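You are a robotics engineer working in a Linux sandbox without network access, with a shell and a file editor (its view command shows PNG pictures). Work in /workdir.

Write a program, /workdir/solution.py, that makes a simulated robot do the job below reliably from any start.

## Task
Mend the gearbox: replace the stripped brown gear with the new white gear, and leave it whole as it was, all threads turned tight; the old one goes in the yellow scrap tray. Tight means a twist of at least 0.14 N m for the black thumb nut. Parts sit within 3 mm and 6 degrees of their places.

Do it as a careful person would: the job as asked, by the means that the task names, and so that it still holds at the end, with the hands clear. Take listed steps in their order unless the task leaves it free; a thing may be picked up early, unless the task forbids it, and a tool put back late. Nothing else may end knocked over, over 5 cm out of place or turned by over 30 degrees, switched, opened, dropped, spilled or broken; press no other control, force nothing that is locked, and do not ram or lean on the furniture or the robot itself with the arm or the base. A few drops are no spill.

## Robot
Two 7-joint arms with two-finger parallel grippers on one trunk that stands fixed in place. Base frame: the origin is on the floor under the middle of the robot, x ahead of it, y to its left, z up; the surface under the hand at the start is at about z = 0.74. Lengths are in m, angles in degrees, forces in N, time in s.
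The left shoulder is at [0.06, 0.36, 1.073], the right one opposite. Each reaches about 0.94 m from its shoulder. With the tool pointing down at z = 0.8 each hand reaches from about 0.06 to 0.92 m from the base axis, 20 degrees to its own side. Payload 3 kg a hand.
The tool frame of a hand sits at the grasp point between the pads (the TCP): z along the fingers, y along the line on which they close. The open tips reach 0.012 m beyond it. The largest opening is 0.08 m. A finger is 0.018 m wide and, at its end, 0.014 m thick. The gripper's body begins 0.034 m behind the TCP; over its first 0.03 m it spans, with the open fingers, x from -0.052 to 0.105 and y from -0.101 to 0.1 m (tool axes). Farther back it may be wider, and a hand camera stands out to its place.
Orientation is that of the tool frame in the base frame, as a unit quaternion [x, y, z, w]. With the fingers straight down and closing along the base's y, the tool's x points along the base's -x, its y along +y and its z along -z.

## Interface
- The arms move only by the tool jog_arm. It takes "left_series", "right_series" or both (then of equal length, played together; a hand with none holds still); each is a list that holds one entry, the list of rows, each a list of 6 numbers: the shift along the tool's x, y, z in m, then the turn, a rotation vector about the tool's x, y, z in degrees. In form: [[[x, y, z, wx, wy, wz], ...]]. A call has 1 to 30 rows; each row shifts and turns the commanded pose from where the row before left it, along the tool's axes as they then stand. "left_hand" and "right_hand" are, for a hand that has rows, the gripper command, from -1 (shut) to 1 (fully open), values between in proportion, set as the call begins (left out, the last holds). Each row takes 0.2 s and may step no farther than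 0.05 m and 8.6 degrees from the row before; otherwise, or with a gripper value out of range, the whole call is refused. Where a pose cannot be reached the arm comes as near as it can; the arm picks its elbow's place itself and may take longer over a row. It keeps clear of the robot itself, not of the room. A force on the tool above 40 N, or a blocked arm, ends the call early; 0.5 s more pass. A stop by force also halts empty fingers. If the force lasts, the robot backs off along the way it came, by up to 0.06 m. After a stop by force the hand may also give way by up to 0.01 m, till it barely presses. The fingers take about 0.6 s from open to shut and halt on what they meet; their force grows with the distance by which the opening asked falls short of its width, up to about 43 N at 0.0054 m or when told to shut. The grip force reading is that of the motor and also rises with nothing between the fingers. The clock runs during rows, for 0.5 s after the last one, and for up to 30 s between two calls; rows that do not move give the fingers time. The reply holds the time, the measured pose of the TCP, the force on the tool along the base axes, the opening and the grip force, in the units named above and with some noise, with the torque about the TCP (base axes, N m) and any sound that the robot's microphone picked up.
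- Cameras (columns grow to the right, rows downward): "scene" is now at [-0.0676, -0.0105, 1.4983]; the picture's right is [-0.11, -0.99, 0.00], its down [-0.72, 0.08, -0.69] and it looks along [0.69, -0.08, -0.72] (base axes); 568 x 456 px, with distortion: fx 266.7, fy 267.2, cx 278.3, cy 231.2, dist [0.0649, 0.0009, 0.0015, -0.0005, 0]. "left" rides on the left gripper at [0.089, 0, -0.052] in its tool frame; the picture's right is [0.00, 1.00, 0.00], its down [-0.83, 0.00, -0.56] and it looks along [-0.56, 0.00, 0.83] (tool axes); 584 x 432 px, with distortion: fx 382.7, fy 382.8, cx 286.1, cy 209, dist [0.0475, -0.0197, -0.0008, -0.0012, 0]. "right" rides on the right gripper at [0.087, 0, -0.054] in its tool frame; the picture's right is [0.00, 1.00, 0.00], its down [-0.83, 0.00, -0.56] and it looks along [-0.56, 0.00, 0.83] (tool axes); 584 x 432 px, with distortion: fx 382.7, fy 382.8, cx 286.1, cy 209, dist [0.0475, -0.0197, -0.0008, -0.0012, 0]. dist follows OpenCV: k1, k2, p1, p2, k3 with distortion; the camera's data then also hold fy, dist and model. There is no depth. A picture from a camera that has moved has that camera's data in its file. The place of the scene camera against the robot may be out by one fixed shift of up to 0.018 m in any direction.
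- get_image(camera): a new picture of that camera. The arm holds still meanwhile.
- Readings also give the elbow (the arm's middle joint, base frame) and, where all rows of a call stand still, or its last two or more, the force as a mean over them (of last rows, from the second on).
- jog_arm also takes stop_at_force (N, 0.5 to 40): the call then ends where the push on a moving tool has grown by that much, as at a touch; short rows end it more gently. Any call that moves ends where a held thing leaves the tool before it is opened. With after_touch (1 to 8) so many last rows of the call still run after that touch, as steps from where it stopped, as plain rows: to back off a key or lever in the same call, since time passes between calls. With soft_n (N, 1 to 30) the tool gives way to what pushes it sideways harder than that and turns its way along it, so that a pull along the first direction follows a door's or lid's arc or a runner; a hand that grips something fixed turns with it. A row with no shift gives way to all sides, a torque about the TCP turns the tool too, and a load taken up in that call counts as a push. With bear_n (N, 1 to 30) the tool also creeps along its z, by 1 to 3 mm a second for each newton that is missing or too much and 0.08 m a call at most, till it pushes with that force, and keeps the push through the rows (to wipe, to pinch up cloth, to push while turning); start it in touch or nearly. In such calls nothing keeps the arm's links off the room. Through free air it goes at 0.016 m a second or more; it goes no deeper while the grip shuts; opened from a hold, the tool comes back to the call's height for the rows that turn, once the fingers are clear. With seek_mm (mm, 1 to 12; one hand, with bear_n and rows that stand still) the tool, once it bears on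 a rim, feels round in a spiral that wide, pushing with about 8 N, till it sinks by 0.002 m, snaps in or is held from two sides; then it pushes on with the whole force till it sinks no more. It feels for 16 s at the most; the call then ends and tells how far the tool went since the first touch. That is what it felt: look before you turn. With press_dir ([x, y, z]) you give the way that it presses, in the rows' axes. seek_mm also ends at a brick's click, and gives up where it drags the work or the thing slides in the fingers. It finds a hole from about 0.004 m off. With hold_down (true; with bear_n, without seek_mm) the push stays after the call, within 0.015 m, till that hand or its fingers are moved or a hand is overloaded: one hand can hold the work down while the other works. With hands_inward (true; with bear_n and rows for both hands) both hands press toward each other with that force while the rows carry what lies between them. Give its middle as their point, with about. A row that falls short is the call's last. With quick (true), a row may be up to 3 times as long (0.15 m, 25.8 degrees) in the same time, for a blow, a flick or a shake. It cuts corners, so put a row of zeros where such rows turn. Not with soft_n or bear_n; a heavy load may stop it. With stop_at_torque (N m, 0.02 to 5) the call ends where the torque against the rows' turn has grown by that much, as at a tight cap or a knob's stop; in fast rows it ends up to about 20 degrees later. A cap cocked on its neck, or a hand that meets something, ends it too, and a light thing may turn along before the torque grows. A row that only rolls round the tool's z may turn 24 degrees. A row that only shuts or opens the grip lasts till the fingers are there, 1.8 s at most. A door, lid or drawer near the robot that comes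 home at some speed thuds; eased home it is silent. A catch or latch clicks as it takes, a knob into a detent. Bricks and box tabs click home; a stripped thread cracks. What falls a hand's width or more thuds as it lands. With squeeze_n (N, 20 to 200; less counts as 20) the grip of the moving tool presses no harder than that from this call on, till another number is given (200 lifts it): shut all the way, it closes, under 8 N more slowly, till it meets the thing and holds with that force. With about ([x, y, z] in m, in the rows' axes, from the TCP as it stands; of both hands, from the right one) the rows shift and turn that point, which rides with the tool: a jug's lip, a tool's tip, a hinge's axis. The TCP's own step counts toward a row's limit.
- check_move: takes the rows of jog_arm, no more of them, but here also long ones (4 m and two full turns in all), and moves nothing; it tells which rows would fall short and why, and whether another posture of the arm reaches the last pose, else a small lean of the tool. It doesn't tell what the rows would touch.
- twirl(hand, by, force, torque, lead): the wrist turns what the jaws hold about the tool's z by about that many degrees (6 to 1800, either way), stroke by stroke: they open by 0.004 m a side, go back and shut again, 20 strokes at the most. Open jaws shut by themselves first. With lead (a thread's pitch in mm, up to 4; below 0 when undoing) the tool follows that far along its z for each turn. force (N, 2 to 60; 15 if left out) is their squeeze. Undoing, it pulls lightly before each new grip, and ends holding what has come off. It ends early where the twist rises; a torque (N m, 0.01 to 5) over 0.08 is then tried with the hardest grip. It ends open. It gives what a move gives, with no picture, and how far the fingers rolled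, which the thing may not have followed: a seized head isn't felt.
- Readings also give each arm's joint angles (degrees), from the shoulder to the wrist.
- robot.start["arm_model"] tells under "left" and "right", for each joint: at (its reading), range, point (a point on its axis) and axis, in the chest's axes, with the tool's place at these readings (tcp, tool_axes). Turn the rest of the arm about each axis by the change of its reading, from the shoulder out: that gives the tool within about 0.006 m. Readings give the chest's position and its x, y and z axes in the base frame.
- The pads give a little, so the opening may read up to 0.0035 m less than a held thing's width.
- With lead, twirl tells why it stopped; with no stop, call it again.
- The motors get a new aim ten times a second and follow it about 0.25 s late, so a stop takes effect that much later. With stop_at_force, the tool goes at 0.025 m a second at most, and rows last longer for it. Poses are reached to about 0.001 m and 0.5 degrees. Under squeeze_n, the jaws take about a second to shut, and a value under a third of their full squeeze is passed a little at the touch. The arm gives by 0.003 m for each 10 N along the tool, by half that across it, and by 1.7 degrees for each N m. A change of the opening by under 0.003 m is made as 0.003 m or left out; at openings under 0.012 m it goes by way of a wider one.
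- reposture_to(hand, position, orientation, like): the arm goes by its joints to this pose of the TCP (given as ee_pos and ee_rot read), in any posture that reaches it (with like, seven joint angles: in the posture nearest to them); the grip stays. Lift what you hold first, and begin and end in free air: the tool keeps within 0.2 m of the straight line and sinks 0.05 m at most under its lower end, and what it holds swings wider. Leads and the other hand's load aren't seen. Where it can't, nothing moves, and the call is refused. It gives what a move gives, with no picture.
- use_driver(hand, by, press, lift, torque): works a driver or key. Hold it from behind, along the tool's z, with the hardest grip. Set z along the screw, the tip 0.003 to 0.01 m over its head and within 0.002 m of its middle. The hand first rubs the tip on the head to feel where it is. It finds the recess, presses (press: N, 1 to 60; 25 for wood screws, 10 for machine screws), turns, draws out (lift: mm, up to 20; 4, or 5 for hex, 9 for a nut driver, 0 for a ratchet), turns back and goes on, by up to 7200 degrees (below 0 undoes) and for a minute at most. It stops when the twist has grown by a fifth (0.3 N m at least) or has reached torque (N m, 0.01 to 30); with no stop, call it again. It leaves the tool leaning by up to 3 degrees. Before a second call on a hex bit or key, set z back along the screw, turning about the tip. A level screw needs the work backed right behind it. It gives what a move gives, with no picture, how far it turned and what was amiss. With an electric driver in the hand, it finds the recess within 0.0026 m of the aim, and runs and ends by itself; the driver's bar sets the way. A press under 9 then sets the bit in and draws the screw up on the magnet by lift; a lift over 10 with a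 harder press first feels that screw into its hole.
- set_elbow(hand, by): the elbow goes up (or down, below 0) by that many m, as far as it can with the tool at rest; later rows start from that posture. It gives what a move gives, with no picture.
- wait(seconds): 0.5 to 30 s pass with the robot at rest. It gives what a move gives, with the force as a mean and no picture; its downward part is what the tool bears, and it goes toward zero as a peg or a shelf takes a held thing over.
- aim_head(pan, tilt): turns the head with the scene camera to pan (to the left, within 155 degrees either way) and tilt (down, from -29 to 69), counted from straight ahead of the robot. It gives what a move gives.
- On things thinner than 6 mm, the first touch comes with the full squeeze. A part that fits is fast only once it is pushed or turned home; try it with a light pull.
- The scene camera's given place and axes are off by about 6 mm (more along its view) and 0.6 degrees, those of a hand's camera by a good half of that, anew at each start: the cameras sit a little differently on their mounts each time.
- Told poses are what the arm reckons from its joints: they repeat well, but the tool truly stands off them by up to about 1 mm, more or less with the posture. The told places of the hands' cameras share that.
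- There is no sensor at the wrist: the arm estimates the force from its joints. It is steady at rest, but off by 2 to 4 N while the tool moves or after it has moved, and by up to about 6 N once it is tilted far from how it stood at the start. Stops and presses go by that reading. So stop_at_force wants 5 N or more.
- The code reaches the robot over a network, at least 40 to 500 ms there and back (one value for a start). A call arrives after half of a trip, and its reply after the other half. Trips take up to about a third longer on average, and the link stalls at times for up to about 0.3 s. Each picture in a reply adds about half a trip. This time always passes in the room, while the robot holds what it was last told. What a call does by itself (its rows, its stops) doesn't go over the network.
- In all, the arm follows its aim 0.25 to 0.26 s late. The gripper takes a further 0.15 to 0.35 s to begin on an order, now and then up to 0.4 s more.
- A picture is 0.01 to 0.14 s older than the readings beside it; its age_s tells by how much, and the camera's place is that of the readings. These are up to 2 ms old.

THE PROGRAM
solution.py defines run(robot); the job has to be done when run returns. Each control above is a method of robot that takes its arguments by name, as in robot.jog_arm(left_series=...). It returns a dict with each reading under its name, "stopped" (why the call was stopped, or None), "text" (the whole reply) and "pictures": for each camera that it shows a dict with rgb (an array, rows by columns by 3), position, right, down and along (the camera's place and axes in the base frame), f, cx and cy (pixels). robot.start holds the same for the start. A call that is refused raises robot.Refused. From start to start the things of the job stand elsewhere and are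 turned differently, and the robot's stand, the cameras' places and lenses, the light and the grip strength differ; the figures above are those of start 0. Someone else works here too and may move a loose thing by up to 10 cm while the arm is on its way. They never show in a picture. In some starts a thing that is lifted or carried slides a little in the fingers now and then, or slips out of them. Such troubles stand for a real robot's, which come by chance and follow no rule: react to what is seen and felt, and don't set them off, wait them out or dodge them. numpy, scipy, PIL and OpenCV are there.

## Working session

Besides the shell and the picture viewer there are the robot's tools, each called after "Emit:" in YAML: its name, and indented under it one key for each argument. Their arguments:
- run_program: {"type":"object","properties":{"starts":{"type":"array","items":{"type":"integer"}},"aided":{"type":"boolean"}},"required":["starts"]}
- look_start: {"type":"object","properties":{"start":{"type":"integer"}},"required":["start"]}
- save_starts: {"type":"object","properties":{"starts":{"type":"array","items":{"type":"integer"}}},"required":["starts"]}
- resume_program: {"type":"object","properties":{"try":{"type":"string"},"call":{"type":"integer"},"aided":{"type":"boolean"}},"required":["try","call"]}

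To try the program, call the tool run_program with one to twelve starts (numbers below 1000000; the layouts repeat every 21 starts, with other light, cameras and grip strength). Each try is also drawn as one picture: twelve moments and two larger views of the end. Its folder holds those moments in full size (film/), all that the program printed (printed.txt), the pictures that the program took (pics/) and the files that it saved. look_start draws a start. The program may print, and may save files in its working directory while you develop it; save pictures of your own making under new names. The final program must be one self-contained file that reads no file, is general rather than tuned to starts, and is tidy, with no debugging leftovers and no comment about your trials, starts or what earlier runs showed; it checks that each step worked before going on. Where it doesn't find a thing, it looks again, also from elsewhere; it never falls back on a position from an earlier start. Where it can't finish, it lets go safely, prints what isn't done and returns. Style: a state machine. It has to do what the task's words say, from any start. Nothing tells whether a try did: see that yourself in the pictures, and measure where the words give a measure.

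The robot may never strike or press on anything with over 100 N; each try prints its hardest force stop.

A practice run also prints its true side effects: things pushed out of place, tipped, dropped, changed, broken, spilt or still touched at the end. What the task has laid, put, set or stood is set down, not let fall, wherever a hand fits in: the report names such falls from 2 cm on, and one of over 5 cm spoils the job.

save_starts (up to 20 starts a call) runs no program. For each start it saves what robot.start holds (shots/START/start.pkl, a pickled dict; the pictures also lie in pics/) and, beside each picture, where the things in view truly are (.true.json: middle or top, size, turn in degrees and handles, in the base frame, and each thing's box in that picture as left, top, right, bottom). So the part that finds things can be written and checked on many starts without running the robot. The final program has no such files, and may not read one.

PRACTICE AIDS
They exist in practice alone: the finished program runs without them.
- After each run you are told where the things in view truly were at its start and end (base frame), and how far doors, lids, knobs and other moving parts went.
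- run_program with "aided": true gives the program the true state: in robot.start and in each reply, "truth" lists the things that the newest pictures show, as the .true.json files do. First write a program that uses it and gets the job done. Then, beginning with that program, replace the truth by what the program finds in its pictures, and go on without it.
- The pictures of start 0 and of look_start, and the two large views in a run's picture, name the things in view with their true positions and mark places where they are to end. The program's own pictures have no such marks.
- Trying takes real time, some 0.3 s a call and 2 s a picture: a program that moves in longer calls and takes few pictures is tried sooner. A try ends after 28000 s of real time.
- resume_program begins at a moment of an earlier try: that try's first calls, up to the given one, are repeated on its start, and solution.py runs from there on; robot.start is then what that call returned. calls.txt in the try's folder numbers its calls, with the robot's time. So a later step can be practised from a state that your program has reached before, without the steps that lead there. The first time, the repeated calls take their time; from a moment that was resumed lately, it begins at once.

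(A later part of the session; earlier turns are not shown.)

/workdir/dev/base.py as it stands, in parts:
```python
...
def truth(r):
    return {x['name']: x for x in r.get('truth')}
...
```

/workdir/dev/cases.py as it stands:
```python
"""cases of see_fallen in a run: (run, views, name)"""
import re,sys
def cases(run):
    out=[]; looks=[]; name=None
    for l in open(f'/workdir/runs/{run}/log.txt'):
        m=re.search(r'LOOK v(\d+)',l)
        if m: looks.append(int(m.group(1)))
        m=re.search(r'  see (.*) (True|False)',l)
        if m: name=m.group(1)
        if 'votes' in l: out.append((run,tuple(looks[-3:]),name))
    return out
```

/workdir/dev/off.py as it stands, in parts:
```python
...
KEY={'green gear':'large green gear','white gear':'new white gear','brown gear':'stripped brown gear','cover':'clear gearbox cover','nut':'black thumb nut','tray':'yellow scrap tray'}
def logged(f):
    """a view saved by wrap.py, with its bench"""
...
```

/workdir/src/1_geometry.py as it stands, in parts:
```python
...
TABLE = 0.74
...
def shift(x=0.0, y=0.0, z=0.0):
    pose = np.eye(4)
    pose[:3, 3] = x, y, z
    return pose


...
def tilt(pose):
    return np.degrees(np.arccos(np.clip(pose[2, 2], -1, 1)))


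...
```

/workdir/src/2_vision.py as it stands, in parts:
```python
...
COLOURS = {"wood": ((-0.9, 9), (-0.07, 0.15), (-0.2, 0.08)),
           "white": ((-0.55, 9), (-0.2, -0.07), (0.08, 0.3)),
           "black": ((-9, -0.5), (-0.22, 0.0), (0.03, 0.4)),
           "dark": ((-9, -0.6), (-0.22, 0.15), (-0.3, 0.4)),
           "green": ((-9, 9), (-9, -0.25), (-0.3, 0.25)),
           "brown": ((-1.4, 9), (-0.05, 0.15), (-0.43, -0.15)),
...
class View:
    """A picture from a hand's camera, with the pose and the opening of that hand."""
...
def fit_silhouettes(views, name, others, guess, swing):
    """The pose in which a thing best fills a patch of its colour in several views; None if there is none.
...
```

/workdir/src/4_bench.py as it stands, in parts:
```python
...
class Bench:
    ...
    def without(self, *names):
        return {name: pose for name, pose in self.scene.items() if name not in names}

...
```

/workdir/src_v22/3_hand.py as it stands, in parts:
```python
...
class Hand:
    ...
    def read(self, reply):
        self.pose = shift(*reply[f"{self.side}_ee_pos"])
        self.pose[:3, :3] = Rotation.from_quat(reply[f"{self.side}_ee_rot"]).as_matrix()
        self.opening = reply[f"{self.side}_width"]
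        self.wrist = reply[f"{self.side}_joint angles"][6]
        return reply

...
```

View /workdir/tmp/a.png

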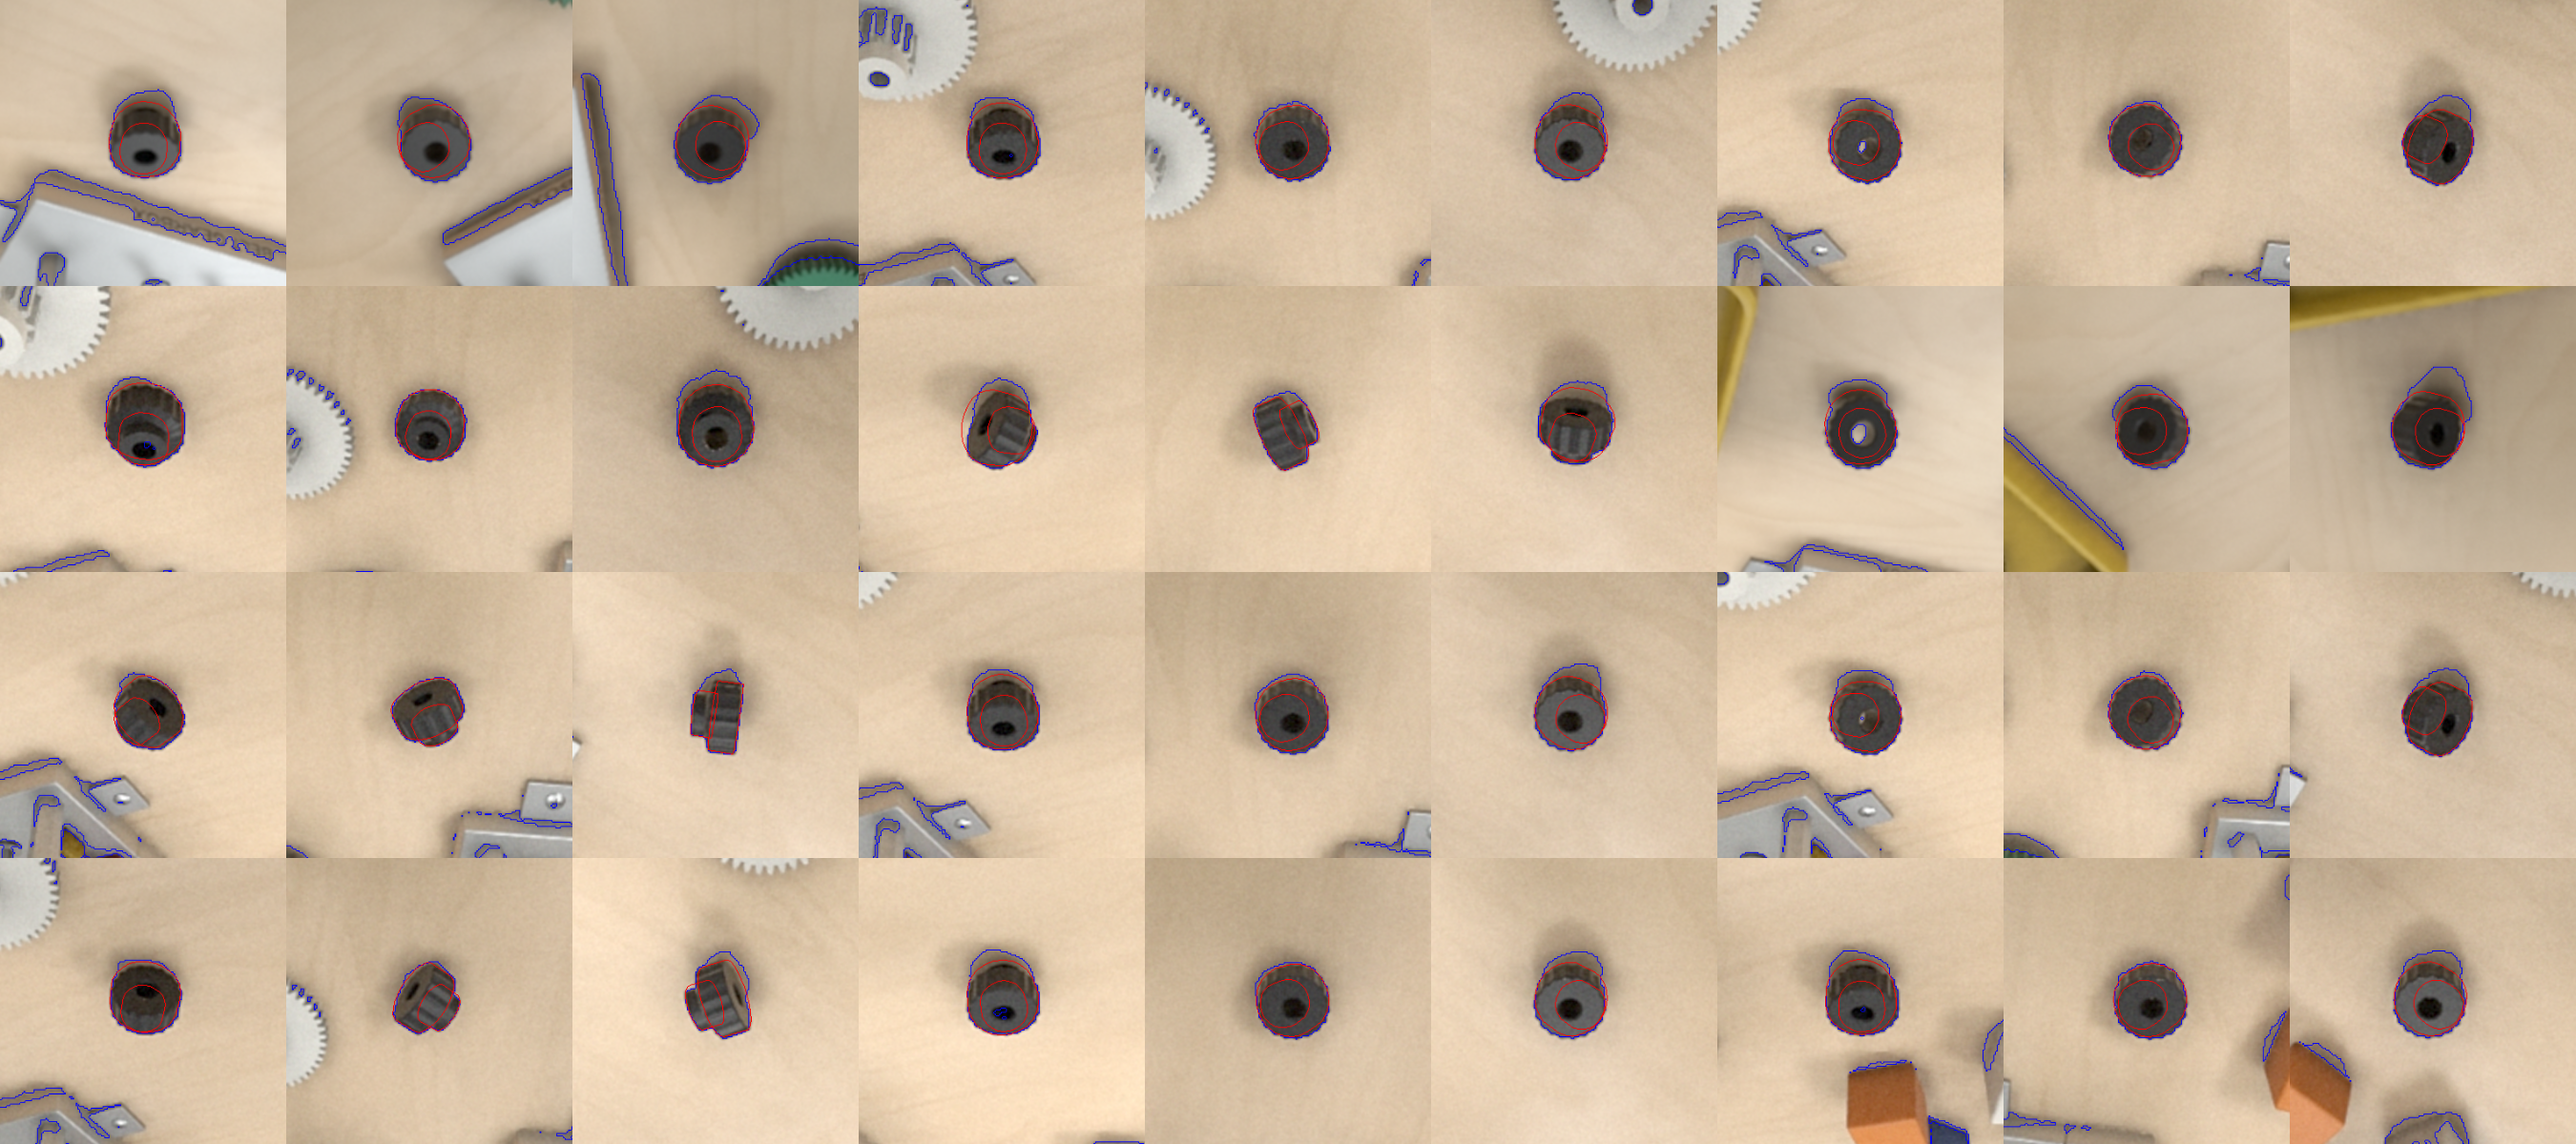

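```bash
cd /workdir && cat > dev/t34.py <<'E'
exec(open('/workdir/dev/t32.py').read().split("if __name__")[0])
_log=lambda *a:None
C=cases('026_start300')+[('023_start300',(15,16,17),'nut'),('024_start300',(18,19,20),'nut')]
C=C[::1]
col=View.colour
for thr in eval(sys.argv[1]):
    COLOURS['dark']=((-9,thr),(-0.3,0.2),(-0.3,0.4))
    View.colour=lambda v,n: np.maximum(col(v,'black'),col(v,'dark')) if n=='dark' else col(v,n)
    out=[]
    for run,ns,name in C:
        vs=[logged(f'/workdir/runs/{run}/v{n:03d}.pkl') for n in ns]; b=vs[0].bench
        t=[v.truth[KEY[name]] for v in vs if KEY[name] in v.truth][0]
        guess=shift(t['centre'][0]+0.012,t['centre'][1]-0.015,TABLE)
        p=fit_silhouettes(vs,name,b.without(name,'tray'),guess,180)
        out.append(f"{t['tilt']}:{'-' if p is None else round(tilt(p))}")
    print(thr,' '.join(out),flush=True)
E
(python dev/t34.py "[-0.85,-1.05]" & python dev/t34.py "[-0.95,-1.2]"; wait)
```

```text
-0.95 0:2 0:2 47:58 180:39 90:87 48:57 90:91 0:2 47:61 90:90 0:1 0:157 0:155 0:1 0:2 180:178 180:7
-0.85 0:1 0:4 47:55 180:33 90:86 48:142 90:88 0:2 47:53 90:90 0:1 0:158 0:155 0:3 0:0 180:178 180:178
-1.2 0:62 0:144 47:48 180:178 90:90 48:21 90:92 0:145 47:63 90:97 0:151 0:152 0:149 0:150 0:8 180:177 180:178
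-1.05 0:0 0:150 47:28 180:178 90:89 48:62 90:92 0:147 47:60 90:93 0:1 0:156 0:151 0:151 0:1 180:176 180:178
```

```bash
cd /workdir && ls -la . src src_v22 dev | head -120 && wc -l src/* src_v22/* && cat mk.sh
```

```text
.:
total 140
drwxr-xr-x 10 agent agent  4096 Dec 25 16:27 .
drwxr-xr-x 22 root  root   4096 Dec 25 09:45 ..
drwxr-xr-x  2 agent agent  4096 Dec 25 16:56 dev
-rwxr-xr-x  1 agent agent   192 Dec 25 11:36 mk.sh
drwxr-xr-x  2 agent agent  4096 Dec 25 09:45 pics
drwxr-xr-x 77 agent agent  4096 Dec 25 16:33 runs
drwxr-xr-x 42 agent agent  4096 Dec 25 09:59 shots
-rw-r--r--  1 agent agent 96591 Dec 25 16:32 solution.py
drwxr-xr-x  2 agent agent  4096 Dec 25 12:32 src
drwxr-xr-x  2 agent agent  4096 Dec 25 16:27 src_v22
drwxr-xr-x  3 agent agent  4096 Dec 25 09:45 start0
drwxr-xr-x  2 agent agent  4096 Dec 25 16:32 tmp

dev:
total 252
drwxr-xr-x  2 agent agent 4096 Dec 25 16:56 .
drwxr-xr-x 10 agent agent 4096 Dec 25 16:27 ..
-rw-r--r--  1 agent agent 3413 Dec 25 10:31 base.py
-rw-r--r--  1 agent agent  411 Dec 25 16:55 cases.py
-rw-r--r--  1 agent agent 3993 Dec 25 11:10 data1.py
-rwxr-xr-x  1 agent agent  145 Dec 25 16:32 drop.sh
-rw-r--r--  1 agent agent  655 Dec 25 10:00 ex1.py
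-rw-r--r--  1 agent agent  899 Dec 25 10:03 ex2.py
-rw-r--r--  1 agent agent 1433 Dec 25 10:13 ex3.py
-rw-r--r--  1 agent agent 3086 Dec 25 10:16 ex4.py
-rw-r--r--  1 agent agent 3098 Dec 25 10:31 ex5.py
-rw-r--r--  1 agent agent 2598 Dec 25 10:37 ex6.py
-rw-r--r--  1 agent agent 1640 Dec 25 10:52 ex7.py
-rw-r--r--  1 agent agent 1851 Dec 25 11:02 g.pkl
-rw-r--r--  1 agent agent  878 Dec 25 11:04 lay.py
-rw-r--r--  1 agent agent 7011 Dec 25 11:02 meas.py
-rw-r--r--  1 agent agent 2587 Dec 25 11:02 meas2.py
-rw-r--r--  1 agent agent 2372 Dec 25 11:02 meas3.py
-rw-r--r--  1 agent agent  749 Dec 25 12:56 mkres.py
-rw-r--r--  1 agent agent 4069 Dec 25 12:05 mounts.pkl
-rw-r--r--  1 agent agent  605 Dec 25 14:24 nutgap.py
-rw-r--r--  1 agent agent 3342 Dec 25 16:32 off.py
-rw-r--r--  1 agent agent  290 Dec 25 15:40 raw.py
-rw-r--r--  1 agent agent  287 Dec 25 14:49 show.py
-rw-r--r--  1 agent agent  807 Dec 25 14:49 slides.py
-rwxr-xr-x  1 agent agent  214 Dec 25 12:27 sumlog.sh
-rw-r--r--  1 agent agent 1010 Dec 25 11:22 t1.py
-rw-r--r--  1 agent agent 1660 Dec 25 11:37 t10.py
-rw-r--r--  1 agent agent  296 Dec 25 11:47 t11.py
-rw-r--r--  1 agent agent  892 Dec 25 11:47 t12.py
-rw-r--r--  1 agent agent 1646 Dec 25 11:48 t13.py
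-rw-r--r--  1 agent agent  879 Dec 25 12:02 t14.py
-rw-r--r--  1 agent agent  687 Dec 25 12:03 t15.py
-rw-r--r--  1 agent agent  417 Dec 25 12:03 t16.py
-rw-r--r--  1 agent agent  676 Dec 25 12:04 t17.py
-rw-r--r--  1 agent agent 3521 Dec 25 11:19 t2.py
-rw-r--r--  1 agent agent  918 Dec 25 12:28 t20.py
-rw-r--r--  1 agent agent  936 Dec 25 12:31 t21.py
-rw-r--r--  1 agent agent 1371 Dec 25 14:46 t22.py
-rw-r--r--  1 agent agent  431 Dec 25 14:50 t23.py
-rw-r--r--  1 agent agent  992 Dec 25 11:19 t3.py
-rw-r--r--  1 agent agent  463 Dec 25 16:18 t30.py
-rw-r--r--  1 agent agent 1066 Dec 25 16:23 t31.py
-rw-r--r--  1 agent agent 1834 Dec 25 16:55 t32.py
-rw-r--r--  1 agent agent  718 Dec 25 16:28 t33.py
-rw-r--r--  1 agent agent  825 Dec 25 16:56 t34.py
-rw-r--r--  1 agent agent  886 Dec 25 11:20 t4.py
-rw-r--r--  1 agent agent 1303 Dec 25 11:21 t5.py
-rw-r--r--  1 agent agent  633 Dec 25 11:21 t6.py
-rw-r--r--  1 agent agent 3153 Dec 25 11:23 t7.py
-rw-r--r--  1 agent agent  826 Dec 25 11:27 t8.py
-rw-r--r--  1 agent agent 2268 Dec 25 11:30 t9.py
-rw-r--r--  1 agent agent 4296 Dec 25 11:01 v1.py
-rw-r--r--  1 agent agent 2088 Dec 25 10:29 vt.py
-rw-r--r--  1 agent agent 4465 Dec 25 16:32 wrap.py
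-rw-r--r--  1 agent agent 1274 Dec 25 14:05 x1.py
-rw-r--r--  1 agent agent 1107 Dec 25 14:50 x2.py
-rw-r--r--  1 agent agent 1906 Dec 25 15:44 x7.py
-rw-r--r--  1 agent agent 1249 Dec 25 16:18 x8.py
-rw-r--r--  1 agent agent 1321 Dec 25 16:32 x9.py

src:
total 92
drwxr-xr-x  2 agent agent  4096 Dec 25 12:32 .
drwxr-xr-x 10 agent agent  4096 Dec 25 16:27 ..
-rw-r--r--  1 agent agent 12893 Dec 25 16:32 1_geometry.py
-rw-r--r--  1 agent agent 19678 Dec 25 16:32 2_vision.py
-rw-r--r--  1 agent agent  5857 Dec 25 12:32 3_hand.py
-rw-r--r--  1 agent agent 16294 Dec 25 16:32 4_bench.py
-rw-r--r--  1 agent agent 22437 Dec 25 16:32 5_job.py

src_v22:
total 80
drwxr-xr-x  2 agent agent  4096 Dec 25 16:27 .
drwxr-xr-x 10 agent agent  4096 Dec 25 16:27 ..
-rw-r--r--  1 agent agent 11867 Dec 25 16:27 1_geometry.py
-rw-r--r--  1 agent agent 16022 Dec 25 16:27 2_vision.py
-rw-r--r--  1 agent agent  5857 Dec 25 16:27 3_hand.py
-rw-r--r--  1 agent agent 13540 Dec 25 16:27 4_bench.py
-rw-r--r--  1 agent agent 20318 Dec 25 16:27 5_job.py
   305 src/1_geometry.py
   368 src/2_vision.py
   120 src/3_hand.py
   275 src/4_bench.py
   502 src/5_job.py
   280 src_v22/1_geometry.py
   310 src_v22/2_vision.py
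   120 src_v22/3_hand.py
   231 src_v22/4_bench.py
   460 src_v22/5_job.py
  2971 total
#!/bin/bash
# mk.sh [dev files...] : build solution.py
cd /workdir && cat src/[0-9]*.py "$@" > solution.py && python -c "import ast;ast.parse(open('solution.py').read())" && wc -l solution.py
```

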